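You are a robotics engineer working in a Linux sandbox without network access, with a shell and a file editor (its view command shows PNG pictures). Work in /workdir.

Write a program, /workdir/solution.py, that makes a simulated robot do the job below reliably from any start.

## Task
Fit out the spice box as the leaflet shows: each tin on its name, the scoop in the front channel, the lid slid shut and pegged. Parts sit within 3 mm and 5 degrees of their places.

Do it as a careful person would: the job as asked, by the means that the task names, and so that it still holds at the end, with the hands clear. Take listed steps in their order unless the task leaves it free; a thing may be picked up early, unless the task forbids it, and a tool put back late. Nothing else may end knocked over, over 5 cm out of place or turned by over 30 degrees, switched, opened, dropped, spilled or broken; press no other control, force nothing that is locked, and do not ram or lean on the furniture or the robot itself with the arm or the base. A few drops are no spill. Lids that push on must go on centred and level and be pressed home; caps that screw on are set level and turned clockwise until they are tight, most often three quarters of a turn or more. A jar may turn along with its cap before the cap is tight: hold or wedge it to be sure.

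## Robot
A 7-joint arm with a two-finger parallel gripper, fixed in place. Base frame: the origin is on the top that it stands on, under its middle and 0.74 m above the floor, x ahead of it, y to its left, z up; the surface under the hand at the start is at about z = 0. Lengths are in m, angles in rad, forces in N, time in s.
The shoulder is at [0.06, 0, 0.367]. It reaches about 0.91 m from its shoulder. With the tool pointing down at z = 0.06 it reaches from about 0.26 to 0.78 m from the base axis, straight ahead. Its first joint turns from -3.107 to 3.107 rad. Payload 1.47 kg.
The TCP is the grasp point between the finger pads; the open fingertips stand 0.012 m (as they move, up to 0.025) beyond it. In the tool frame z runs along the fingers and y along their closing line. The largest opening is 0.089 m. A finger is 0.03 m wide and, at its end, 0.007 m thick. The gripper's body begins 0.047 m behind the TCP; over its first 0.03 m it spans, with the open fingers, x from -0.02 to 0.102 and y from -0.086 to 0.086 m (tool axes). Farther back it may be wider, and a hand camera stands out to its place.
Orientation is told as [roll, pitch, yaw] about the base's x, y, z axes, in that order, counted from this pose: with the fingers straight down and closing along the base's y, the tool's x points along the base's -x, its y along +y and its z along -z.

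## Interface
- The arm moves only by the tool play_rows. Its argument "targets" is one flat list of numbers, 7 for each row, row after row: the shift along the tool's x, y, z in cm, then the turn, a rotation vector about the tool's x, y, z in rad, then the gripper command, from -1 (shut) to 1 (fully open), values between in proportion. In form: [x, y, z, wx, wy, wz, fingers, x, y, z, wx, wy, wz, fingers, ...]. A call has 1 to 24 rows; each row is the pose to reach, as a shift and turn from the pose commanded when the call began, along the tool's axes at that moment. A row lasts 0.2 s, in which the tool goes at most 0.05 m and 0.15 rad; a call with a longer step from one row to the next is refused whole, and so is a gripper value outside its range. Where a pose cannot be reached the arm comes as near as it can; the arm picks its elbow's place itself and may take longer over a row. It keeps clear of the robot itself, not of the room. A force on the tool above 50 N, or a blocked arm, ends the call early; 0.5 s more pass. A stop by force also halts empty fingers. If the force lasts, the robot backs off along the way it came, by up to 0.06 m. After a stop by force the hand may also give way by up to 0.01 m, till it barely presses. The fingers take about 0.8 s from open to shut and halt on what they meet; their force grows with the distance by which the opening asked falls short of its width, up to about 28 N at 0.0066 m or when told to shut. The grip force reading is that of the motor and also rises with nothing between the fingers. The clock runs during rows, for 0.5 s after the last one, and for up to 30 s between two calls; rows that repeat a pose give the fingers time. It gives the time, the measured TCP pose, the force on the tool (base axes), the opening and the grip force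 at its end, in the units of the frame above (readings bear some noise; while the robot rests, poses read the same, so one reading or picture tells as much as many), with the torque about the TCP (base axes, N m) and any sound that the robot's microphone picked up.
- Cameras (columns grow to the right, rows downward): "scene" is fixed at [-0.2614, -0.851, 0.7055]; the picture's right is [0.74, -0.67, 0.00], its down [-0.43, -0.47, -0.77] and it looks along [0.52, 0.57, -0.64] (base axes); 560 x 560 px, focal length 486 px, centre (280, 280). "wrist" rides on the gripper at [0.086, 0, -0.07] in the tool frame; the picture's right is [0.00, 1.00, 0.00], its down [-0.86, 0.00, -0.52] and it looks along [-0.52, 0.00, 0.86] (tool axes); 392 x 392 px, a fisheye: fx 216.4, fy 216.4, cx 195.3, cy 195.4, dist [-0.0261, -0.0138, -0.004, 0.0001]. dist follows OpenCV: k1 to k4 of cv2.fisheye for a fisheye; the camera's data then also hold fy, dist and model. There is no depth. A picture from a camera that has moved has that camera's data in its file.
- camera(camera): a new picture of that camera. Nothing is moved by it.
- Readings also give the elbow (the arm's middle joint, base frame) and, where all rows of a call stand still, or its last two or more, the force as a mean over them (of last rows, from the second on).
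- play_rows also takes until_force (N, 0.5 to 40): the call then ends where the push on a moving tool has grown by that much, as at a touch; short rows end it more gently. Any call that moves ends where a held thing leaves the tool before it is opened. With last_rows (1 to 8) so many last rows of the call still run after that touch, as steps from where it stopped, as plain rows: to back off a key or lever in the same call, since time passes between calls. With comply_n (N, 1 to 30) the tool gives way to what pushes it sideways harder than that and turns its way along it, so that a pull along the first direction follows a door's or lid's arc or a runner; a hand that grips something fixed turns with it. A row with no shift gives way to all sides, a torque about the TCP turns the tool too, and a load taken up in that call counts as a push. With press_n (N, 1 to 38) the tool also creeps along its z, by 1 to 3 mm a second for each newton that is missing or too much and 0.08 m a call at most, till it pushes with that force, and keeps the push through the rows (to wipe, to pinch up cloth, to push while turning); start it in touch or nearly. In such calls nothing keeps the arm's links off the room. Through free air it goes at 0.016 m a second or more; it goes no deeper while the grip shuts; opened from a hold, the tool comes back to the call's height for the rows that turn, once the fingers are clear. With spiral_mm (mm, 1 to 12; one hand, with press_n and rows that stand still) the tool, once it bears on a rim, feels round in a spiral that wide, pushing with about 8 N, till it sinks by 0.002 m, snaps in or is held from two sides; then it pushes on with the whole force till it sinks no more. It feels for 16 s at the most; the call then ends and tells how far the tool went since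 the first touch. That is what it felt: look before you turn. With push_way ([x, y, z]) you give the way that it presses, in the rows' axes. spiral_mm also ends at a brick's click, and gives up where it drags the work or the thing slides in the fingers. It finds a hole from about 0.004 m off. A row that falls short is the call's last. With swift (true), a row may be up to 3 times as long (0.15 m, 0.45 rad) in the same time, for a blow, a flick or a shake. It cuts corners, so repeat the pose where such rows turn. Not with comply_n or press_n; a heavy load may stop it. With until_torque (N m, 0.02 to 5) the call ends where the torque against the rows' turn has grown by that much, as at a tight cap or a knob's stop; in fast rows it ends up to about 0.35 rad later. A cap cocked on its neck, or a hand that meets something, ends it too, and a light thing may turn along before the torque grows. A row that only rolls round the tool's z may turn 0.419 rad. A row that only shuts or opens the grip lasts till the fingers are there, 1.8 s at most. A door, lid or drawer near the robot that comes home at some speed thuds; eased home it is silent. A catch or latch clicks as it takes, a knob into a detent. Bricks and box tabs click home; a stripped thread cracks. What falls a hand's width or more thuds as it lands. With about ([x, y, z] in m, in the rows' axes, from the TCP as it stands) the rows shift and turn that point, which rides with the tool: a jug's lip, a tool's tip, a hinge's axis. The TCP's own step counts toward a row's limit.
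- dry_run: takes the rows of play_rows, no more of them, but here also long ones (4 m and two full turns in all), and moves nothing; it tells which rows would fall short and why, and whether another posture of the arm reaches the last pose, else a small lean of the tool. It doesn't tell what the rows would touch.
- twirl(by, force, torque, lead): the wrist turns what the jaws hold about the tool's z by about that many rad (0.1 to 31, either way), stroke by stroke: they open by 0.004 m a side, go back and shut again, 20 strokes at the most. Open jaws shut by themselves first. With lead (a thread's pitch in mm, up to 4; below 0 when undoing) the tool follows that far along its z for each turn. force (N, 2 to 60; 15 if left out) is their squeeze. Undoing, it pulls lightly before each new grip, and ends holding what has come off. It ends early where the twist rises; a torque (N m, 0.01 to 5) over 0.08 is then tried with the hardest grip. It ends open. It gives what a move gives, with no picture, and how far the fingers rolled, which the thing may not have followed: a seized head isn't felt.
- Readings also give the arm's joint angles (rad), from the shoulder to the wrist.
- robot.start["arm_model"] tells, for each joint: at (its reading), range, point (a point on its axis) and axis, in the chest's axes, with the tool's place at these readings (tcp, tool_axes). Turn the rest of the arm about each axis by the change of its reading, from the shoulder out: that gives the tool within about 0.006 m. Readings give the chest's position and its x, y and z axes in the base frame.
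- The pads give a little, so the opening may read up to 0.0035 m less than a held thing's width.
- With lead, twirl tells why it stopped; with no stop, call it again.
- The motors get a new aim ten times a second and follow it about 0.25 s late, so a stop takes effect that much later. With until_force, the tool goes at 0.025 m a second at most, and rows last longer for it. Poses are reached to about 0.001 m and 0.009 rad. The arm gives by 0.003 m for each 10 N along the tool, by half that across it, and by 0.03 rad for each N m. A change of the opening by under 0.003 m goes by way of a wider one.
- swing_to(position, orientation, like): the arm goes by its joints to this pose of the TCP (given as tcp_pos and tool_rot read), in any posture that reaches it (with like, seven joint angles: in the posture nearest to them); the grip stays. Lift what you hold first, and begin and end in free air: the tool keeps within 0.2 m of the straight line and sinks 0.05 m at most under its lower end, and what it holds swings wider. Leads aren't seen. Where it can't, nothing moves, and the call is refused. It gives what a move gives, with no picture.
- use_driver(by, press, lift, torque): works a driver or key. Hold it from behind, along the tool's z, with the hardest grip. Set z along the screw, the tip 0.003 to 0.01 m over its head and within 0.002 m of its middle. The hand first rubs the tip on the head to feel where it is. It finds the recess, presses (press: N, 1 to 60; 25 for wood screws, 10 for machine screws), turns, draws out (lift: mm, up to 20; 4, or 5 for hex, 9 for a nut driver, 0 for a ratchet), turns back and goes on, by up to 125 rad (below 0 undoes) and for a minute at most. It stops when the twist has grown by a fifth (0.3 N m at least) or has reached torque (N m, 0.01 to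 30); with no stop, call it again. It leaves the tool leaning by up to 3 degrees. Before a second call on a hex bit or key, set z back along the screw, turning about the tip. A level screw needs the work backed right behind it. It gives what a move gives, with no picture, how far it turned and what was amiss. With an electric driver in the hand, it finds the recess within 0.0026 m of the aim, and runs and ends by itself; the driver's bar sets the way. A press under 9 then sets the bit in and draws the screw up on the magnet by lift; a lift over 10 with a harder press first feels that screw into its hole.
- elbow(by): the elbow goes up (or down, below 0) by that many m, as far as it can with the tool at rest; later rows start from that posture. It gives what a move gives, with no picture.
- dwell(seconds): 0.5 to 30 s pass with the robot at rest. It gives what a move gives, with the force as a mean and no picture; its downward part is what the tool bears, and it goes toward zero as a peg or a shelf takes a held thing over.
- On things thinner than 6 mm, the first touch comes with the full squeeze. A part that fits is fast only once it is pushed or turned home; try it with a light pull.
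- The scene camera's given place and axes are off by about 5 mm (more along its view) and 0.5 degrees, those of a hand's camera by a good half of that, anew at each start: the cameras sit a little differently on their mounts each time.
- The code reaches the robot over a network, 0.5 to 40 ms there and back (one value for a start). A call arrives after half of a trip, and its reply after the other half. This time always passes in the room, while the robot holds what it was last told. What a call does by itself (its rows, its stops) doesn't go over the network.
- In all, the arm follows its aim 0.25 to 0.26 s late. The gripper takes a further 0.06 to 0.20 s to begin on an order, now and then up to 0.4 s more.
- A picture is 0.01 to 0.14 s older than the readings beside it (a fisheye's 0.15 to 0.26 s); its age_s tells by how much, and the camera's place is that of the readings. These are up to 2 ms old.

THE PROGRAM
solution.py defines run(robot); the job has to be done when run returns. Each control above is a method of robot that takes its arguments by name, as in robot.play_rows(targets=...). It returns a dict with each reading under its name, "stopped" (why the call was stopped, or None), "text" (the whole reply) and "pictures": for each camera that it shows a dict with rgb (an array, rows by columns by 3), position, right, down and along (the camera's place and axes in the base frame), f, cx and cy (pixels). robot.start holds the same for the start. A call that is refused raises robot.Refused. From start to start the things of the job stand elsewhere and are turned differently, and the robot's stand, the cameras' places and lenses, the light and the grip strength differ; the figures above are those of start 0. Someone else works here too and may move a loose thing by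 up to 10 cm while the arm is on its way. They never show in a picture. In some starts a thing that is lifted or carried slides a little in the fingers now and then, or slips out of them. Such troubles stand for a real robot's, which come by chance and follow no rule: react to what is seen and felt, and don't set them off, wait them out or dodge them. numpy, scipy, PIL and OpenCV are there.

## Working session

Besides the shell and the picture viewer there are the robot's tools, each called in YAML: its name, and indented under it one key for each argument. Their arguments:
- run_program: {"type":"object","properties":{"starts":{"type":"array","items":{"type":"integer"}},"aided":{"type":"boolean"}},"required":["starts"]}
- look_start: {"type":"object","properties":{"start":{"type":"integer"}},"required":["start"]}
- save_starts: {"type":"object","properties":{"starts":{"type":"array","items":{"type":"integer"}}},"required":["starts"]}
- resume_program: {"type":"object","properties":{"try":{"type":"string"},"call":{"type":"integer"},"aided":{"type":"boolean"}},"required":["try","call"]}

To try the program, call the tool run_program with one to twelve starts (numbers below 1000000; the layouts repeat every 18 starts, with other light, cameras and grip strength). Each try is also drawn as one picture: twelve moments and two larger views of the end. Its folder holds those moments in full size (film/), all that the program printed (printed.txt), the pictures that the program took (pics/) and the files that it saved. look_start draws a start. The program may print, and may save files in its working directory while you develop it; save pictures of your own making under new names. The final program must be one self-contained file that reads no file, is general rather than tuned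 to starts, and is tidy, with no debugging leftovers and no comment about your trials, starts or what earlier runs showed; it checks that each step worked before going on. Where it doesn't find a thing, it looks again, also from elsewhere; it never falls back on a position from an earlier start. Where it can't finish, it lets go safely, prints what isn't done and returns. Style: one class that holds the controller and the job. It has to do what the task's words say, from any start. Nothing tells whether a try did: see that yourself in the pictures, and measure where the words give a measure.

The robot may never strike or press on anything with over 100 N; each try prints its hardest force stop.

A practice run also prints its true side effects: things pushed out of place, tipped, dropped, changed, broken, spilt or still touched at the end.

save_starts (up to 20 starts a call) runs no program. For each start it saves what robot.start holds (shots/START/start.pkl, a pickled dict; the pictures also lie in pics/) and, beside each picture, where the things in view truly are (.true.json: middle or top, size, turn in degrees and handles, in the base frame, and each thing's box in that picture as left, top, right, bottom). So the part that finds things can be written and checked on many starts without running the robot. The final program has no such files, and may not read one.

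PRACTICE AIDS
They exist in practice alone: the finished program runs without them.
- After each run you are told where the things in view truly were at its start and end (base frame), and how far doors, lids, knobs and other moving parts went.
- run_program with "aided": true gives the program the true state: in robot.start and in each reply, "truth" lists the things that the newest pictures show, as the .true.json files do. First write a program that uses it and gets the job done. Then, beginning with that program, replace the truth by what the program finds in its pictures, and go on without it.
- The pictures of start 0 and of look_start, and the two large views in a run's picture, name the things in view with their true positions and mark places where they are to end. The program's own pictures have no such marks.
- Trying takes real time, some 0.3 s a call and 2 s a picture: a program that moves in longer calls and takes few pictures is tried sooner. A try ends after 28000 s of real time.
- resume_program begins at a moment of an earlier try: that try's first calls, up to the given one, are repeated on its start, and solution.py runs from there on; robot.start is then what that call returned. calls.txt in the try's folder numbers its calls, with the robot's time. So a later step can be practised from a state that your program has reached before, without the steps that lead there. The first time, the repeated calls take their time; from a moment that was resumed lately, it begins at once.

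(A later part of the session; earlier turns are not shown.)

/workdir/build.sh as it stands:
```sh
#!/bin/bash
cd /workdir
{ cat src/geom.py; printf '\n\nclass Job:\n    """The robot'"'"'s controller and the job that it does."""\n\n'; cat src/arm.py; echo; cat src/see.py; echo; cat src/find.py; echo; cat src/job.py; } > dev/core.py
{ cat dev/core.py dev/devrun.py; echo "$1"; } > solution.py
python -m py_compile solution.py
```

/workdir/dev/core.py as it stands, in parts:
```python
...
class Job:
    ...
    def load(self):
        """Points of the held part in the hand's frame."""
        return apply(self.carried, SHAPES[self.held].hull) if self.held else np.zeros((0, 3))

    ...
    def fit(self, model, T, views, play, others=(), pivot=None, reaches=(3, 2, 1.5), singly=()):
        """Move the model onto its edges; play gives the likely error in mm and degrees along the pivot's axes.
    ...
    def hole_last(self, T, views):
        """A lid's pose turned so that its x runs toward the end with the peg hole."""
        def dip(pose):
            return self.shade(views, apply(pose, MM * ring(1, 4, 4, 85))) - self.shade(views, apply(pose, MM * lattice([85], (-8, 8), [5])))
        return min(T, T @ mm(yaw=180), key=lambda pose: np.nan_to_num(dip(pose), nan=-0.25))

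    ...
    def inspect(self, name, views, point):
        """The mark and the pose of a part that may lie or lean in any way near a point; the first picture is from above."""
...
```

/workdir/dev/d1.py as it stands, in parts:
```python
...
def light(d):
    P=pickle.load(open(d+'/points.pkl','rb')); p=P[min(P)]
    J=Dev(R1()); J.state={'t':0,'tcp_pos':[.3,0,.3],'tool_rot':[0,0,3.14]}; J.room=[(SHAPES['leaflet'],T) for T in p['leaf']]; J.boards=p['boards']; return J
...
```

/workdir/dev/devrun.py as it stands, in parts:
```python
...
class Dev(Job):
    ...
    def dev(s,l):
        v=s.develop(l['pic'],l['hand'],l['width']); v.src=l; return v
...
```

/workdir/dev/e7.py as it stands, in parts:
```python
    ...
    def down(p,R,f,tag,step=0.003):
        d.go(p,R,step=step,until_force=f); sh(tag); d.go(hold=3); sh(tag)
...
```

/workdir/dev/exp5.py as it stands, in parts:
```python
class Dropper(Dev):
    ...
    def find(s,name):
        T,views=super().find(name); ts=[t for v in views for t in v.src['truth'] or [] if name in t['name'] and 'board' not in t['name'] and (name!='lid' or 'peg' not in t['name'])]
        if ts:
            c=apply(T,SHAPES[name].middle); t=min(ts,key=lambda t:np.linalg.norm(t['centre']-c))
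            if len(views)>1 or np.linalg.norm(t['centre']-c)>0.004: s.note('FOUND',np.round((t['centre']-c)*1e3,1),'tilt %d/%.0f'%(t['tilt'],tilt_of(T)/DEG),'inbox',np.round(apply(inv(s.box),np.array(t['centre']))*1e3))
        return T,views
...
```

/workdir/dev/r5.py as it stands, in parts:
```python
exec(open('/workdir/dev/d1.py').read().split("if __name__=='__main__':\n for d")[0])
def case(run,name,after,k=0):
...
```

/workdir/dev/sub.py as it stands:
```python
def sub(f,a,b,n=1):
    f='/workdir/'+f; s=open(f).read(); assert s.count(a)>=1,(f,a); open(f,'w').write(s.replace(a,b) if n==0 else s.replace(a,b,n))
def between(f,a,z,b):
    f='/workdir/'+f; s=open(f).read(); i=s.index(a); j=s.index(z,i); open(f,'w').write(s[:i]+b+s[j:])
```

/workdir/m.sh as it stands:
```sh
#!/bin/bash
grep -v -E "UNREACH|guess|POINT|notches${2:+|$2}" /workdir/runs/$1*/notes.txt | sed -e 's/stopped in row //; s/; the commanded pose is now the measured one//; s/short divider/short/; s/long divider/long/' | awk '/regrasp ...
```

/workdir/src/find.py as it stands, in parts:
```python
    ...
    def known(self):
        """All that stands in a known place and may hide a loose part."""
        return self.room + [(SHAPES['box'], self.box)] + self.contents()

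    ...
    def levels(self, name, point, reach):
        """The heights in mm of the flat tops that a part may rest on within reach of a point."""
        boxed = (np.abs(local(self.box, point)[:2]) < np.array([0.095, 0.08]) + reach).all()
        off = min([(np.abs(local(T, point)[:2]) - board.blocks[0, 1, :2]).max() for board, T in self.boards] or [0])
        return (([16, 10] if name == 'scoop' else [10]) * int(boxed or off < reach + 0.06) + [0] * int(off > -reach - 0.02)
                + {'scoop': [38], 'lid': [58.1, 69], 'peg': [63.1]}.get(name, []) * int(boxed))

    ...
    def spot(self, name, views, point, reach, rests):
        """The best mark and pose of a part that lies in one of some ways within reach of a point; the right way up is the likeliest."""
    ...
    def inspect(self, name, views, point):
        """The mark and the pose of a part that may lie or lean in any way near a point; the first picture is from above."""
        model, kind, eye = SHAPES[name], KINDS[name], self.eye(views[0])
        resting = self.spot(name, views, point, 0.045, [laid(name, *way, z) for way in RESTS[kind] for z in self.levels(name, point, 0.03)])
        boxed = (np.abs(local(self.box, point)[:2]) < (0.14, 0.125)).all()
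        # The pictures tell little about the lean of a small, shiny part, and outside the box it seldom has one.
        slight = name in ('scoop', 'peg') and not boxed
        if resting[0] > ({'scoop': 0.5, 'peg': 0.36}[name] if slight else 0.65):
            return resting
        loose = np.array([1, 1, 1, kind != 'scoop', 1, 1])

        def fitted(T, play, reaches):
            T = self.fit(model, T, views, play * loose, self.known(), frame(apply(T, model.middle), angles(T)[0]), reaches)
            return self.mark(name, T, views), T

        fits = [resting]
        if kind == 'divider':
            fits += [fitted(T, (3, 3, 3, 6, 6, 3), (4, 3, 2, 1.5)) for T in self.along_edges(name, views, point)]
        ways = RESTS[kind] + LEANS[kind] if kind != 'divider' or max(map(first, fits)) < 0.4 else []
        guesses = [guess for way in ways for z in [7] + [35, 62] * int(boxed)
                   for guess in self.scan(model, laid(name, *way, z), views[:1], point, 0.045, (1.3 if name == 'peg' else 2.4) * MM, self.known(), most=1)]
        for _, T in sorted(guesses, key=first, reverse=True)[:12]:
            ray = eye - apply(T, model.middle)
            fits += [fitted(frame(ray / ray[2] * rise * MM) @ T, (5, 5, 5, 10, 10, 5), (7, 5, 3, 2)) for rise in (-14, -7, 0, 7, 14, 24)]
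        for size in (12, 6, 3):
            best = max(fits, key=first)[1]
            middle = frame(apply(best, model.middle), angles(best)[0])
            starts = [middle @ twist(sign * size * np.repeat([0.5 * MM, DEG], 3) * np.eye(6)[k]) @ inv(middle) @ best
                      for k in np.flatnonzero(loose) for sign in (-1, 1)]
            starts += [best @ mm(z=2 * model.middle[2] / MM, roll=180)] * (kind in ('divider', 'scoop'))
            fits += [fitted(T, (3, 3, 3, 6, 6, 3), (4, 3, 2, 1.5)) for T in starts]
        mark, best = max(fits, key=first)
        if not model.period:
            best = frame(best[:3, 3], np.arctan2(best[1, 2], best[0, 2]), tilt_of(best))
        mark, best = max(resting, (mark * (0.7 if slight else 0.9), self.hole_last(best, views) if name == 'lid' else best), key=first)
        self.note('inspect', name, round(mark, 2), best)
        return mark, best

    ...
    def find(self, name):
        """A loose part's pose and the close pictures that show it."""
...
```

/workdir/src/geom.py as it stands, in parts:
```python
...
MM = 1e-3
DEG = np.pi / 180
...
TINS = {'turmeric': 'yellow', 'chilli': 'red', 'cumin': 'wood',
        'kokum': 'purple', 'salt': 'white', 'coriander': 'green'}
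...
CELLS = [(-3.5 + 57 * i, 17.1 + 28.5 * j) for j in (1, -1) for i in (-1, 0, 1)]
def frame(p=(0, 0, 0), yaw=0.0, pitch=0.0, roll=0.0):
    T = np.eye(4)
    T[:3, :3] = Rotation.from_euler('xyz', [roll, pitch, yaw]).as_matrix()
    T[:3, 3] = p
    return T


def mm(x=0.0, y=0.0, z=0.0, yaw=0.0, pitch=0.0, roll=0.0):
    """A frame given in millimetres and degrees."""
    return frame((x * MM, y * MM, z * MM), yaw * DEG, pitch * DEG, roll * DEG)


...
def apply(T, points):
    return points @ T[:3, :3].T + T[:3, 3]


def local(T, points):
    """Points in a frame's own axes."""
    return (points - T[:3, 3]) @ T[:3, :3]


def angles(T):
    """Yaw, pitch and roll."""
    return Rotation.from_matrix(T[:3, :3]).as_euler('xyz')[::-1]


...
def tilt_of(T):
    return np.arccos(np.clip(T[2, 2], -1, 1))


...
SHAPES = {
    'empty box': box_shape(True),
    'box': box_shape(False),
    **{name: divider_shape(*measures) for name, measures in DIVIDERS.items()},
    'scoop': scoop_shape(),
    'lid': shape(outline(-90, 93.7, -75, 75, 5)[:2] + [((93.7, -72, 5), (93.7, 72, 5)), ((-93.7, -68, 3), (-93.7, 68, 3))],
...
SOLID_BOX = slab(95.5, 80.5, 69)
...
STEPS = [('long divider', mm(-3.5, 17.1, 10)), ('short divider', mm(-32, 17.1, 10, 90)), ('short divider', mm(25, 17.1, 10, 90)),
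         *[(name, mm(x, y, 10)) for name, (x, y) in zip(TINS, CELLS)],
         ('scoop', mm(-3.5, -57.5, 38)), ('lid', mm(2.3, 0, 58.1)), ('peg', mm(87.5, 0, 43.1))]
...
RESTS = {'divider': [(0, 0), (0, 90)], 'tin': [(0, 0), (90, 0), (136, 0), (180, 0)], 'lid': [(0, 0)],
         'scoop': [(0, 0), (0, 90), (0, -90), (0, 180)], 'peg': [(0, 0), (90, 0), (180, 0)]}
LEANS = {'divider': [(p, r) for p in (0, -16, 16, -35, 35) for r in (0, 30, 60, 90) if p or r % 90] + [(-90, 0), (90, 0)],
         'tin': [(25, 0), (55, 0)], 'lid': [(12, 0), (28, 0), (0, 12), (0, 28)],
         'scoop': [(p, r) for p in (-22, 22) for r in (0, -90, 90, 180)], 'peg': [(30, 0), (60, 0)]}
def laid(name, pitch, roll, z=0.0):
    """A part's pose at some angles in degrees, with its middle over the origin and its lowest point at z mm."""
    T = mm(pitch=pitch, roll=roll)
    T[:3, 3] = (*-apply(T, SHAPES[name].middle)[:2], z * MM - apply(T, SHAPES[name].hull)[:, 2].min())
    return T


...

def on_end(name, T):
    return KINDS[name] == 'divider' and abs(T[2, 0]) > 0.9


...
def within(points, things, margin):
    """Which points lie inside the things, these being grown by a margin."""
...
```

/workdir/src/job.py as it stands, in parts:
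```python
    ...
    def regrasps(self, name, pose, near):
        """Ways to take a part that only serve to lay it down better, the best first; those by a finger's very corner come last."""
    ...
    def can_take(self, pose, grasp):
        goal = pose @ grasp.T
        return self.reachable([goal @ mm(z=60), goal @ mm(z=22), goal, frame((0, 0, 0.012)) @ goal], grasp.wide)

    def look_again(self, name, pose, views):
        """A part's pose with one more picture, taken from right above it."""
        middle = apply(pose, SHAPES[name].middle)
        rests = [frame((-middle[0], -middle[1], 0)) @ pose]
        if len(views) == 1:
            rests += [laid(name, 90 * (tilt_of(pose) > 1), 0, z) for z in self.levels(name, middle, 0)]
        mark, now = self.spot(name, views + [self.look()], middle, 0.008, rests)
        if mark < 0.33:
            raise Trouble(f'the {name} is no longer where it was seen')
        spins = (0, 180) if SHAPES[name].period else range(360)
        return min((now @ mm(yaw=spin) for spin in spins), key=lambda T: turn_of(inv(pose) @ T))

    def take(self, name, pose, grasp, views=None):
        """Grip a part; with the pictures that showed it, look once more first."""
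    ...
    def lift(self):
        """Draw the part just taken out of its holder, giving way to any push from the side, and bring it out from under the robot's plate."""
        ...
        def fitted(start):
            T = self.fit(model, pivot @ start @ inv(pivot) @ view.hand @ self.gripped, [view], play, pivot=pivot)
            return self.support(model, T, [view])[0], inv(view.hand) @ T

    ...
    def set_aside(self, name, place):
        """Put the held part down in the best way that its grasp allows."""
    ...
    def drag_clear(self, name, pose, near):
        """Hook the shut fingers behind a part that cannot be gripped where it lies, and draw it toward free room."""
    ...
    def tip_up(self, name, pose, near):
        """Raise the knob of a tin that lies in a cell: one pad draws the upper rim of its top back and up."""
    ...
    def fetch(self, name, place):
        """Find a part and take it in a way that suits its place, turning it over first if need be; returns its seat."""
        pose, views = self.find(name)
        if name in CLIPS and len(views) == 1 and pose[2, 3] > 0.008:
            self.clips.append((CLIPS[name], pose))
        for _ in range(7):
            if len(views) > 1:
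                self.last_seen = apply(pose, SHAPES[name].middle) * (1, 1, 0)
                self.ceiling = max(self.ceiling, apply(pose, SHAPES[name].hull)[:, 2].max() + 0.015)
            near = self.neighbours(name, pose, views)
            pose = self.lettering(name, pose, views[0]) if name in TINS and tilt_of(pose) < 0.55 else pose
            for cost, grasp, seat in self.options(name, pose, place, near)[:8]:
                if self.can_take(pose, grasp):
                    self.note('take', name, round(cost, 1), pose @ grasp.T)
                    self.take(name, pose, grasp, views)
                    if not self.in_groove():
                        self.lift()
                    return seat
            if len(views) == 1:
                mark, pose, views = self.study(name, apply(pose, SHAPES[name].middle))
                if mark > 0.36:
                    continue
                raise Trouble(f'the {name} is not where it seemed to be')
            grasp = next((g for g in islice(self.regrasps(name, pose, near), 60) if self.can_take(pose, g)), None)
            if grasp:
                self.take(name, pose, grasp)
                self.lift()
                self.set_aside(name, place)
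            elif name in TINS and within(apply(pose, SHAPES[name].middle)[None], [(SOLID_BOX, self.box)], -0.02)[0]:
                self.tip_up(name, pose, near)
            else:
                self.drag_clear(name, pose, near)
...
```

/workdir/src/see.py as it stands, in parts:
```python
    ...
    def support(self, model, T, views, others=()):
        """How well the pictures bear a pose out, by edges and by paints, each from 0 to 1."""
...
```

```bash
cd /workdir && cat > /tmp/e.py <<'EOF'
exec(open('/workdir/dev/sub.py').read())
f='src/geom.py'
sub(f,'''def on_end(name, T):''','''def wedged(name, cell):
    """Poses in the box's frame of a tin that has fallen into a cell, each centred between the cell's walls."""
    for yaw, askew, tilt in product(range(0, 360, 90), (-12, 0, 12), (15, 30, 46, 56, 65, 78, 90, 104, 136, 170)):
        T = mm(yaw=yaw + askew) @ laid(name, tilt, 0, 10)
        sunk = np.array([p for p in apply(T, SHAPES[name].hull) if p[2] < 0.054])
        yield mm(*cell) @ frame((sunk.min(0) + sunk.max(0)) * (-0.5, -0.5, 0)) @ T


def on_end(name, T):''')
f='src/find.py'
sub(f,'''        ways = RESTS[kind] + LEANS[kind] if kind''','''        if kind == 'tin':
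            empty = [cell for cell in CELLS[list(TINS).index(name):] if np.abs(local(self.box, point)[:2] / MM - cell).max() < 50]
            rough = sorted((self.box @ T for cell in empty for T in wedged(name, cell)), key=lambda T: -self.support(model, T, views, self.known())[0])
            fits += [fitted(T, (2, 2, 1, 5, 5, 5), (4, 3, 2, 1.5)) for T in rough[:24]]
        ways = RESTS[kind] + LEANS[kind] if kind''')
f='src/job.py'
between(f,'''            grasp = next((g for g in islice(self.regrasps''','''            pose, views = self.find(name)
        raise''','''            if name in TINS and 0.96 < tilt_of(pose) < 1.8 and within(apply(pose, SHAPES[name].middle)[None], [(SOLID_BOX, self.box)], -0.02)[0]:
                self.tip_up(name, pose, near)
            elif grasp := next((g for g in islice(self.regrasps(name, pose, near), 60) if self.can_take(pose, g)), None):
                self.take(name, pose, grasp)
                self.lift()
                self.set_aside(name, place)
            else:
                self.drag_clear(name, pose, near)
''')
EOF
python /tmp/e.py; ./build.sh ""; cat dev/d1.py | head -30; cat dev/g1.py; sed -n 1,200p src/see.py | grep -n "def " 
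```

```text
exec(open('/workdir/dev/g1.py').read().rsplit('if __name__',1)[0])
import glob,re
def stretch(J,model,T,views):
    xs,hits=[],[]
    for view in views:
        mid, found, _, weight = J.trace(view, model, T, 1.5, J.known())
        hits += list(np.minimum(1, 2 * weight) * (np.linalg.norm(found - J.project(view, apply(T, mid)), axis=1) < 0.8)); xs+=list(mid[:,0])
    xs,hits=np.array(xs),np.array(hits)
    near=np.abs(xs[:,None]-xs)<0.012
    return ((near@hits+0.5)/(near.sum(1)+1)).min() if len(xs) else 0
def light(d):
    P=pickle.load(open(d+'/points.pkl','rb')); p=P[min(P)]
    J=Dev(R1()); J.state={'t':0,'tcp_pos':[.3,0,.3],'tool_rot':[0,0,3.14]}; J.room=[(SHAPES['leaflet'],T) for T in p['leaf']]; J.boards=p['boards']; return J
if __name__=='__main__':
 for d in sorted(glob.glob('/workdir/runs/03[18]_*')):
    L=pickle.load(open(d+'/log.pkl','rb')); N=open(d+'/notes.txt').read()
    m=re.search(r'v(\d+) spot long divider ([\d.]+)',N)
    if not m: continue
    J=light(d); i=int(m.group(1)); l=L[i]; v=J.dev(l); J.mount=l['mount']; J.box=l['box']
    if not l['truth']: continue
    out=[]
    for t in l['truth']:
        if 'divider' in t['name'] and 'board' not in t['name']:
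            p=np.array(t['centre'])
            mark,T=J.spot('long divider',[v],p,0.035,[laid('long divider',0,0,10)])
            e,pa=J.support(SHAPES['long divider'],T,[v],J.known())
            out.append('%s e%.2f p%.2f s%.2f d%.0f'%(t['name'][:5],e,pa,stretch(J,SHAPES['long divider'],T,[v]),np.linalg.norm(T[:2,3]-p[:2])*1e3))
    print(d.split('/')[-1],m.group(2),' | '.join(out))
    for m in re.finditer(r'v(\d+) inspect (long divider|short divider) ([\d.]+) <(.*?)>',N):
        i=int(m.group(1)); vs=[J.dev(L[k]) for k in (i-2,i-1,i)]; J.box=L[i]['box']; J.fitted=[(SHAPES[n],T) for n,T in STEPS[:L[i]['nfit']]]
exec(open('/workdir/dev/lg.py').read())
exec(open('/workdir/dev/devrun.py').read())
import time
class R1: start={}; Refused=Exception
def restored(run,call):
    J=Dev(R1()); J.state={'t':0,'tcp_pos':[.3,0,.3],'tool_rot':[0,0,3.14]}; J.restore(run,call); return J
if __name__=='__main__':
  for run in sys.argv[1:]:
    P=pickle.load(open(f'/workdir/runs/{run}/points.pkl','rb')); call=min(c for c in P if P[c]['nfit']==11)
    J=restored(run,call); t=time.time()
    J.guesses('peg',J.overview,[T[:3,3] for _,T in J.boards],.3,4,False); print(run,time.time()-t); print('\n'.join(J.lines))
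3:    def develop(self, picture, hand, width):
21:    def eye(self, view):
24:    def project(self, view, points, mount=None):
32:    def sample(image, pixels, how=cv2.INTER_LINEAR):
38:    def hidden(eye, points, blocks, drums=()):
54:    def in_sight(self, view, points, others=()):
66:    def backed(self, view, points, others):
73:    def edges(self, model, eye):
88:    def beside(self, model, points, eye):
93:    def trace(self, view, model, T, reach, others):
115:    def fit(self, model, T, views, play, others=(), pivot=None, reaches=(3, 2, 1.5), singly=()):
125:        def placed(x):
128:        def misses(x):
144:    def hits(self, model, T, views, others=()):
152:    def support(self, model, T, views, others=()):
168:    def blend(model, shares):
174:    def scan(self, model, rest, views, centre, reach, cell, others=(), most=3):
```

```bash
cd /workdir && sed -n '/def hits/,/def scan/p' src/see.py | head -90
```

```text
    def hits(self, model, T, views, others=()):
        """For each piece of an edge that is in sight, how clearly the pictures show it there."""
        out = []
        for view in views:
            mid, found, _, weight = self.trace(view, model, T, 1.5, others)
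            out += list(np.minimum(1, 2 * weight) * (np.linalg.norm(found - self.project(view, apply(T, mid)), axis=1) < 0.8))
        return out

    def support(self, model, T, views, others=()):
        """How well the pictures bear a pose out, by edges and by paints, each from 0 to 1."""
        hits, shares = self.hits(model, T, views, others), []
        for points, paints, sign in model.spots:
            values = []
            for view in views:
                world = apply(T, points if sign > 0 else self.beside(model, points, local(T, self.eye(view))))
                if not len(world):
                    continue
                shown = sum(self.sample(view.paint[p], self.project(view, world)) for p in paints)
                shown[self.backed(view, world, others if sign < 0 else ())] = 0.2
                values += list(shown[self.in_sight(view, world, others)])
            shares.append(np.mean(values) if values else 0.5)
        return (np.mean(hits), self.blend(model, shares)) if len(hits) >= 6 else (0.0, 0.0)

    @staticmethod
    def blend(model, shares):
        """One mark for the shares of each group of spots that show their paint."""
        inside = [0.05 + share for share, (_, _, sign) in zip(shares, model.spots) if sign > 0]
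        outside = [1 - 0.8 * share for share, (_, _, sign) in zip(shares, model.spots) if sign < 0]
        return np.prod(inside, axis=0) ** (1 / len(inside)) * np.prod(outside, axis=0)

    def scan(self, model, rest, views, centre, reach, cell, others=(), most=3):
```

```bash
cd /workdir && cat > dev/w1.py <<'EOF'
exec(open('/workdir/dev/d1.py').read().split("if __name__=='__main__':\n for d")[0])
for d in sys.argv[1:]:
    d=glob.glob(f'/workdir/runs/{d}_*')[0]; L=pickle.load(open(d+'/log.pkl','rb')); N=open(d+'/notes.txt').read(); J=light(d)
    for m in list(re.finditer(r'v(\d+) inspect (\w+) ([\d.]+) <(.*?)>',N))[:9]:
        i=int(m.group(1)); name=m.group(2); vs=[J.dev(L[k]) for k in (i-2,i-1,i)]; J.box=L[i]['box']; J.mount=L[i]['mount']; J.fitted=[(SHAPES[n],T) for n,T in STEPS[:L[i]['nfit']]]
        t=[t for k in (i-2,i-1,i) for t in L[k]['truth'] if name in t['name']]
        if not t: continue
        t=t[0]; t0=time.time(); old=mm(*[float(x) for x in m.group(4).replace('|',' ').split()])
        p=apply(old,SHAPES[name].middle)*(1,1,0)
        mark,T=J.inspect(name,vs,p)
        print(d[-11:],i,'was',m.group(3),'now %.2f'%mark,np.round((apply(T,SHAPES[name].middle)-t['centre'])*1e3),'tilt %d/%.0f'%(t['tilt'],tilt_of(T)/DEG),'e,p',np.round(J.support(SHAPES[name],T,vs,J.known()),2),'%.0fs'%(time.time()-t0))
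EOF
python dev/w1.py 056 049 & python dev/w1.py 050 055 > /tmp/o; wait; cat /tmp/o
```

```text
056_start59 4 was 0.7 now 0.73 [-1.  0. -1.] tilt 90/90 e,p [0.84 0.87] 2s
056_start59 8 was 0.45 now 0.65 [-1.  0. -0.] tilt 72/72 e,p [0.81 0.88] 18s
056_start59 11 was 0.64 now 0.64 [-2.  0. -0.] tilt 72/72 e,p [0.78 0.88] 15s
056_start59 15 was 0.44 now 0.66 [-1. -1.  0.] tilt 61/59 e,p [0.81 0.87] 15s
056_start59 18 was 0.45 now 0.63 [-2. -0. -0.] tilt 61/62 e,p [0.78 0.88] 13s
056_start59 21 was 0.41 now 0.66 [-1. -1.  1.] tilt 61/60 e,p [0.82 0.87] 13s
056_start59 25 was 0.43 now 0.63 [-1.  0. -0.] tilt 61/61 e,p [0.75 0.88] 13s
056_start59 28 was 0.46 now 0.61 [-1.  0.  0.] tilt 61/62 e,p [0.77 0.88] 16s
056_start59 31 was 0.43 now 0.65 [-1.  0.  0.] tilt 61/62 e,p [0.8  0.88] 13s
049_start64 4 was 0.39 now 0.47 [0. 0. 1.] tilt 45/42 e,p [0.74 0.68] 17s
049_start64 7 was 0.41 now 0.49 [0. 0. 1.] tilt 45/43 e,p [0.7  0.78] 18s
049_start64 10 was 0.34 now 0.48 [-0.  0.  1.] tilt 45/42 e,p [0.68 0.74] 16s
049_start64 15 was 0.32 now 0.46 [ 1. -0.  1.] tilt 45/45 e,p [0.61 0.72] 14s
049_start64 18 was 0.35 now 0.52 [1. 0. 0.] tilt 45/46 e,p [0.71 0.66] 15s
049_start64 21 was 0.48 now 0.47 [ 1. -0.  2.] tilt 45/45 e,p [0.69 0.74] 14s
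049_start64 26 was 0.41 now 0.48 [ 0. -0.  1.] tilt 45/42 e,p [0.72 0.75] 15s
049_start64 29 was 0.48 now 0.48 [ 1. -0.  1.] tilt 45/41 e,p [0.75 0.69] 16s
049_start64 32 was 0.3 now 0.49 [ 1. -0.  1.] tilt 45/45 e,p [0.7  0.67] 15s
050_start59 4 was 0.38 now 0.67 [-1.  0. -0.] tilt 90/89 e,p [0.85 0.87] 15s
050_start59 7 was 0.39 now 0.69 [-1.  1. -0.] tilt 90/88 e,p [0.86 0.88] 13s
050_start59 15 was 0.42 now 0.69 [-1.  0. -0.] tilt 90/90 e,p [0.85 0.87] 16s
050_start59 18 was 0.33 now 0.72 [-1.  1.  1.] tilt 90/88 e,p [0.89 0.86] 15s
050_start59 26 was 0.7 now 0.75 [-0.  1.  0.] tilt 90/90 e,p [0.86 0.87] 2s
050_start59 31 was 0.67 now 0.67 [-1.  0. -0.] tilt 90/91 e,p [0.85 0.88] 14s
055_start55 4 was 0.58 now 0.59 [-1.  1. -0.] tilt 90/89 e,p [0.82 0.74] 17s
055_start55 8 was 0.59 now 0.59 [-0.  1.  0.] tilt 90/90 e,p [0.77 0.77] 18s
055_start55 12 was 0.49 now 0.50 [ 0.  1. -0.] tilt 81/80 e,p [0.8  0.66] 17s
055_start55 15 was 0.36 now 0.50 [ 0.  1. -0.] tilt 81/80 e,p [0.84 0.65] 19s
055_start55 18 was 0.51 now 0.51 [0. 1. 0.] tilt 81/80 e,p [0.85 0.64] 18s
055_start55 22 was 0.35 now 0.52 [-0.  2. -0.] tilt 65/65 e,p [0.78 0.73] 17s
055_start55 25 was 0.51 now 0.51 [-1.  1. -1.] tilt 65/65 e,p [0.78 0.71] 14s
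055_start55 30 was 0.54 now 0.54 [-0.  2. -1.] tilt 65/65 e,p [0.79 0.74] 17s
055_start55 35 was 0.54 now 0.54 [-1.  1. -1.] tilt 65/65 e,p [0.8  0.74] 16s
```

```bash
cd /workdir && ./build.sh "GIVE_UP=3; T_MAX=3000; R_MAX=420; RESUME={534:('043_start58',376,7),486:('043_start64',330,6),327:('043_start59',220,4),745:('043_start55',507,9)}"
```

```text
(no output)
```

resume_program:
  try: "043_start55"
  call: 507
  aided: true

```text
start 55: the program ran to its end; ended at 1068 s after 170 calls; force stops 0; side effects: none; picture: runs/057_start55/film.png
truly, at the start (base frame, m): spice box middle [0.296, 0.128, 0.035], turned -90.0 degrees; long divider middle [0.353, -0.13, 0.032], turned -93.0 degrees; short divider middle [0.417, -0.063, 0.032], turned -93.0 degrees; short divider middle [0.409, -0.203, 0.032], turned -93.0 degrees; turmeric tin middle [0.297, 0.386, 0.033], turned -72.0 degrees; chilli tin middle [0.385, 0.308, 0.033], turned -90.0 degrees; cumin tin middle [0.293, 0.468, 0.033], turned -81.0 degrees; kokum tin middle [0.381, 0.377, 0.033], turned -120.0 degrees; salt tin middle [0.3, 0.304, 0.033], turned -63.0 degrees; coriander tin middle [0.378, 0.471, 0.033], turned -108.0 degrees; spice scoop middle [0.212, 0.383, 0.022], turned -88.0 degrees; sliding lid middle [0.217, -0.099, 0.024], turned -93.0 degrees; lid peg middle [0.269, -0.336, 0.018], turned -102.0 degrees; divider board middle [0.288, -0.127, 0.016], turned -93.0 degrees
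truly, at the end (base frame, m): spice box middle [0.276, 0.127, 0.035], turned -97.0 degrees; long divider middle [0.294, 0.129, 0.032], turned 83.0 degrees; short divider middle [0.291, 0.101, 0.032], turned -7.0 degrees; short divider middle [0.297, 0.157, 0.032], turned -7.0 degrees; turmeric tin middle [0.329, 0.183, 0.033], turned -95.0 degrees; chilli tin middle [0.324, 0.128, 0.033], turned -95.0 degrees; cumin tin middle [0.318, 0.071, 0.033], turned -95.0 degrees; kokum tin middle [0.272, 0.188, 0.033], turned -97.0 degrees; salt tin middle [0.266, 0.132, 0.033], turned -96.0 degrees; coriander tin middle [0.263, 0.077, 0.041], turned -101.0 degrees; spice scoop middle [0.212, 0.383, 0.022], turned -88.0 degrees; sliding lid middle [0.217, -0.099, 0.024], turned -93.0 degrees; divider board middle [0.288, -0.127, 0.016], turned -93.0 degrees; tin board middle [0.307, 0.387, 0.008], turned -88.0 degrees; spice box leaflet middle [0.582, 0.225, 0.133], turned -92.0 degrees
fitted 8
```

resume_program:
  try: "043_start59"
  call: 220
  aided: true

```text
start 59: the program ran to its end; ended at 821 s after 282 calls; force stops 0; side effects: none; picture: runs/058_start59/film.png
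truly, at the start (base frame, m): spice box middle [0.274, 0.172, 0.035], turned -96.0 degrees; long divider middle [0.354, -0.086, 0.032], turned -90.0 degrees; short divider middle [0.415, -0.016, 0.032], turned -90.0 degrees; short divider middle [0.414, -0.156, 0.032], turned -90.0 degrees; turmeric tin middle [0.279, 0.457, 0.033], turned -57.0 degrees; chilli tin middle [0.384, 0.403, 0.033], turned -75.0 degrees; cumin tin middle [0.255, 0.536, 0.033], turned -66.0 degrees; kokum tin middle [0.36, 0.481, 0.033], turned -84.0 degrees; salt tin middle [0.303, 0.379, 0.033], turned -48.0 degrees; coriander tin middle [0.337, 0.56, 0.033], turned -93.0 degrees; spice scoop middle [0.212, 0.445, 0.021], turned 93.0 degrees; sliding lid middle [0.217, -0.061, 0.024], turned -90.0 degrees; lid peg middle [0.222, -0.281, 0.018], turned -67.0 degrees; spice box leaflet middle [0.566, 0.298, 0.133], turned -91.0 degrees; divider board middle [0.289, -0.085, 0.016], turned -90.0 degrees; tin board middle [0.289, 0.46, 0.008], turned -73.0 degrees
truly, at the end (base frame, m): spice box middle [0.273, 0.155, 0.035], turned -95.0 degrees; long divider middle [0.291, 0.157, 0.032], turned 85.0 degrees; short divider middle [0.293, 0.185, 0.032], turned -5.0 degrees; short divider middle [0.288, 0.129, 0.032], turned -5.0 degrees; turmeric tin middle [0.267, 0.221, 0.041], turned -76.0 degrees; chilli tin middle [0.384, 0.403, 0.033], turned -75.0 degrees; cumin tin middle [0.255, 0.536, 0.033], turned -66.0 degrees; kokum tin middle [0.36, 0.481, 0.033], turned -84.0 degrees; salt tin middle [0.303, 0.379, 0.033], turned -48.0 degrees; coriander tin middle [0.337, 0.56, 0.033], turned -93.0 degrees; spice scoop middle [0.212, 0.445, 0.021], turned 93.0 degrees; sliding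 lid middle [0.216, -0.061, 0.024], turned -90.0 degrees; tin board middle [0.289, 0.46, 0.008], turned -73.0 degrees; spice box leaflet middle [0.566, 0.298, 0.133], turned -91.0 degrees; divider board middle [0.288, -0.085, 0.016], turned -90.0 degrees
Mishap: the turmeric could not be turned the right way up.
fitted 3
```

```bash
cd /workdir && for r in 057 058; do ./m.sh $r "truth|spot" | head -30; done
```

```text
 771 c525 v4 inspect coriander 0.61 <264.6 75.6 33.4|0.0 90.0 4.0>
 798 c534 v4 tip 7 37 8 3 <0.2 1.1 -0.2|-0.2 -0.1 -0.1>
 801 c537 v4 STOP 6: the held thing left the tool <288.6 76.1 85.7|-94.2 0.0 -7.5>
 822 c554 v8 inspect coriander 0.6 <262.0 76.6 33.4|0.0 90.0 3.4>
 851 c563 v8 tip 7 37 8 3 <-0.3 0.4 0.2|-0.0 0.0 0.1>
 876 c583 v12 inspect coriander 0.58 <260.7 78.3 33.4|0.0 90.0 3.1>
 908 c594 v12 tip 7 37 8 3 <-1.2 0.5 0.6|-0.2 -0.3 -0.3>
 912 c597 v12 STOP 6: the held thing left the tool <281.9 79.2 87.1|-93.2 -0.3 -7.9>
 933 c613 v16 inspect coriander 0.56 <261.1 77.8 29.9|-2.5 65.0 0.0>
 958 c618 v16 tip 7 37 8 3 <0.1 -0.3 -0.2|0.1 -0.2 -0.0>
 962 c621 v16 STOP 4: the held thing left the tool <267.0 77.9 88.3|-92.4 0.2 -7.9>
 985 c639 v20 inspect coriander 0.58 <252.4 78.8 29.0|-4.3 60.8 0.0>
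1015 c650 v20 tip 7 37 8 5 <0.2 -1.0 0.1|0.3 0.1 -0.0>
1019 c653 v20 STOP 4: the held thing left the tool <258.2 78.3 88.5|-94.4 -0.2 -7.8>
1043 c671 v24 inspect coriander 0.62 <243.8 79.9 28.8|-5.6 59.5 -0.0>
1068 c677 v24 tip 7 37 8 5 <0.7 0.1 0.2|-0.2 0.0 0.2>
TIMEOUT
 350 c238 v4 inspect turmeric 0.67 <268.0 211.8 33.1|89.4 89.2 0.0>
 379 c245 v4 tip 3.5 37 2 1.2 <-0.7 -0.8 -0.0|0.0 0.0 -0.2>
 382 c248 v4 STOP 5: the held thing left the tool <269.2 227.4 85.8|179.4 -0.1 1.4>
 402 c264 v8 inspect turmeric 0.65 <266.1 209.5 31.6|89.7 74.5 -0.0>
 432 c273 v8 tip 7 37 8 3 <-0.2 -0.9 0.4|0.4 -0.1 -0.1>
 436 c276 v8 STOP 4: the held thing left the tool <267.0 221.8 88.0|180.0 -0.1 7.5>
 457 c292 v12 inspect turmeric 0.61 <267.8 208.0 27.9|90.6 55.4 0.0>
 491 c303 v12 tip 7 37 8 5 <-0.5 -0.2 0.7|-0.2 0.1 0.1>
 494 c306 v12 STOP 3: the held thing left the tool <268.5 209.2 87.2|-179.6 0.0 8.1>
 537 c333 v16 hook <280.3 189.1 82.5|-60.0 -15.0 0.0> <280.3 188.5 82.6|-59.8 -14.9 -0.2>
 577 c357 v20 hook <279.6 189.6 82.5|-60.0 -15.0 0.0> <279.1 189.4 82.4|-60.0 -15.0 -0.2>
 620 c381 v24 hook <279.4 189.6 82.5|-60.0 -15.0 0.0> <278.6 188.8 83.1|-60.1 -14.8 0.0>
 661 c405 v28 hook <278.0 189.7 82.5|-60.0 -15.0 0.0> <278.1 190.2 82.4|-60.2 -15.4 0.2>
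 685 c423 v32 TROUBLE the turmeric could not be turned the right way up
 715 c447 v38 inspect turmeric 0.24 <359.4 481.3 10.0|0.0 0.0 0.0>
 734 c457 v41 inspect turmeric 0.29 <301.3 378.4 10.0|0.0 0.0 0.0>
TIMEOUT
```

```bash
cd /workdir && ls runs | tail -3 && grep -v guess runs/058*/notes.txt | sed -n 14,60p | cut -c1-200
```

```text
056_start59
057_start55
058_start59
 514 c324 v16 spot turmeric 0.7 <268.2 225.8 47.6|90.3 44.0 180.0>
 537 c333 v16 hook <280.3 189.1 82.5|-60.0 -15.0 0.0> <280.3 188.5 82.6|-59.8 -14.9 -0.2>
 557 c349 v20 spot turmeric 0.72 <267.7 226.2 47.6|89.5 44.0 -180.0>
 577 c357 v20 hook <279.6 189.6 82.5|-60.0 -15.0 0.0> <279.1 189.4 82.4|-60.0 -15.0 -0.2>
 597 c373 v24 spot turmeric 0.72 <267.5 226.3 47.6|89.5 44.0 180.0>
 620 c381 v24 hook <279.4 189.6 82.5|-60.0 -15.0 0.0> <278.6 188.8 83.1|-60.1 -14.8 0.0>
 639 c396 v28 spot turmeric 0.72 <266.3 226.4 47.6|88.8 44.0 180.0>
 661 c405 v28 hook <278.0 189.7 82.5|-60.0 -15.0 0.0> <278.1 190.2 82.4|-60.2 -15.4 0.2>
 685 c423 v32 spot turmeric 0.71 <266.3 226.3 47.6|88.2 44.0 180.0>
 685 c423 v32 TROUBLE the turmeric could not be turned the right way up
 685 c423 v32 POINT 3
 699 c433 v34 spot turmeric 0.21 <335.8 560.1 10.0|0.0 0.0 0.0>
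 699 c433 v34 spot turmeric 0.37 <359.6 481.4 10.0|0.0 0.0 0.0>
 703 c437 v35 spot turmeric 0.2 <382.9 402.9 10.0|0.0 0.0 0.0>
 703 c437 v35 spot turmeric 0.36 <301.0 378.3 10.0|0.0 0.0 0.0>
 715 c447 v38 spot turmeric 0.24 <359.4 481.3 10.0|0.0 0.0 0.0>
 715 c447 v38 inspect turmeric 0.24 <359.4 481.3 10.0|0.0 0.0 0.0>
 734 c457 v41 spot turmeric 0.29 <301.3 378.4 10.0|0.0 0.0 0.0>
 734 c457 v41 inspect turmeric 0.29 <301.3 378.4 10.0|0.0 0.0 0.0>
 821 c502 v53 spot turmeric 0.71 <266.2 226.3 47.6|88.0 44.0 180.0>
TIMEOUT
```

```bash
cd /workdir && cat > /tmp/e.py <<'EOF'
exec(open('/workdir/dev/sub.py').read())
f='src/find.py'
between(f,'''        if kind == 'tin':
            empty''','''        ways = RESTS[kind] + LEANS[kind] if kind''','')
between(f,'''        resting = self.spot(name, views, point, 0.045''','''        fits = [resting]''','''        loose = np.array([1, 1, 1, kind != 'scoop', 1, 1])

        def fitted(T, play, reaches):
            T = self.fit(model, T, views, play * loose, self.known(), frame(apply(T, model.middle), angles(T)[0]), reaches)
            return self.mark(name, T, views), T

        resting = self.spot(name, views, point, 0.045, [laid(name, *way, z) for way in RESTS[kind] for z in self.levels(name, point, 0.03)])
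        if kind == 'tin' and tilt_of(resting[1]) > 0.1 or kind == 'tin' and resting[0] < 0.65:
            # A tin may be wedged in an empty cell; it looks much like one that is wedged there knob down.
            empty = [cell for cell in CELLS[list(TINS).index(name):] if np.abs(local(self.box, point)[:2] / MM - cell).max() < 50]
            rough = sorted((self.box @ T for cell in empty for T in wedged(name, cell)), key=lambda T: -self.support(model, T, views, self.known())[0])
            resting = max([resting] + [fitted(T, (2, 2, 1, 5, 5, 5), (4, 3, 2, 1.5)) for T in rough[:24]],
                          key=lambda fit: fit[0] * (1 - 0.2 * (tilt_of(fit[1]) > 1.8)))
        boxed = (np.abs(local(self.box, point)[:2]) < (0.14, 0.125)).all()
        # The pictures tell little about the lean of a small, shiny part, and outside the box it seldom has one.
        slight = name in ('scoop', 'peg') and not boxed
        if resting[0] > ({'scoop': 0.5, 'peg': 0.36}[name] if slight else 0.55 if name in TINS and tilt_of(resting[1]) > 0.1 else 0.65):
            return resting
''')
sub(f,"if kind == 'tin' and tilt_of(resting[1]) > 0.1 or kind == 'tin' and resting[0] < 0.65:","if kind == 'tin':")
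sub(f,"else 0.55 if name in TINS and tilt_of(resting[1]) > 0.1 else 0.65)","else 0.65)")
sub(f,'''        mark, best = max(fits, key=first)
        if not model.period:
            best = frame(best[:3, 3], np.arctan2(best[1, 2], best[0, 2]), tilt_of(best))
        mark, best = max(resting, (mark * (0.7 if slight else 0.9), self.hole_last(best, views) if name == 'lid' else best), key=first)
''','''        mark, best = max(fits, key=first)
        if not model.period:
            best = frame(best[:3, 3], np.arctan2(best[1, 2], best[0, 2]), tilt_of(best))
        trust = 0.7 if slight else 0.8 if kind == 'tin' and tilt_of(best) > 1.8 else 0.9
        mark, best = max(resting, (mark * trust, self.hole_last(best, views) if name == 'lid' else best), key=first)
''')
f='src/job.py'
sub(f,'''        for _ in range(7):
            if len(views) > 1:''','''        for turns_left in range(7, -1, -1):
            if len(views) > 1:''')
sub(f,'''            if len(views) == 1:
                mark, pose, views = self.study''','''            if not turns_left:
                break
            if len(views) == 1:
                mark, pose, views = self.study''')
EOF
python /tmp/e.py; ./build.sh ""; sed -i "s/v(\\\\d+) inspect (\\\\w+)/v(\\\\d+) spot (\\\\w+)/; s/\[:9\]/[:6]/" dev/w1.py; grep -n finditer dev/w1.py; python dev/w1.py 058 & python dev/w1.py 057 > /tmp/o; wait; cat /tmp/o
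```

```text
4:    for m in list(re.finditer(r'v(\d+) spot (\w+) ([\d.]+) <(.*?)>',N))[:6]:
058_start59 4 was 0.37 now 0.73 [-1.  1. -1.] tilt 90/89 e,p [0.84 0.87] 5s
058_start59 8 was 0.43 now 0.72 [-1.  0. -0.] tilt 75/75 e,p [0.83 0.86] 4s
058_start59 12 was 0.38 now 0.66 [-1. -0. -0.] tilt 58/56 e,p [0.81 0.82] 3s
058_start59 16 was 0.7 now 0.71 [-1. -0.  0.] tilt 46/45 e,p [0.85 0.84] 3s
058_start59 20 was 0.72 now 0.72 [-1. -0.  0.] tilt 47/46 e,p [0.83 0.86] 3s
058_start59 24 was 0.72 now 0.72 [-2. -0.  0.] tilt 47/46 e,p [0.85 0.85] 4s
057_start55 4 was 0.61 now 0.65 [-1.  1. -0.] tilt 90/89 e,p [0.84 0.77] 12s
057_start55 8 was 0.6 now 0.62 [-0.  1. -0.] tilt 90/89 e,p [0.86 0.73] 15s
057_start55 12 was 0.58 now 0.57 [-1.  1.  0.] tilt 90/90 e,p [0.82 0.7 ] 15s
057_start55 16 was 0.36 now 0.60 [-0.  1. -0.] tilt 65/65 e,p [0.79 0.76] 14s
057_start55 20 was 0.33 now 0.64 [0. 1. 0.] tilt 61/61 e,p [0.8 0.8] 12s
057_start55 24 was 0.34 now 0.64 [ 1.  1. -0.] tilt 59/59 e,p [0.81 0.79] 13s
```

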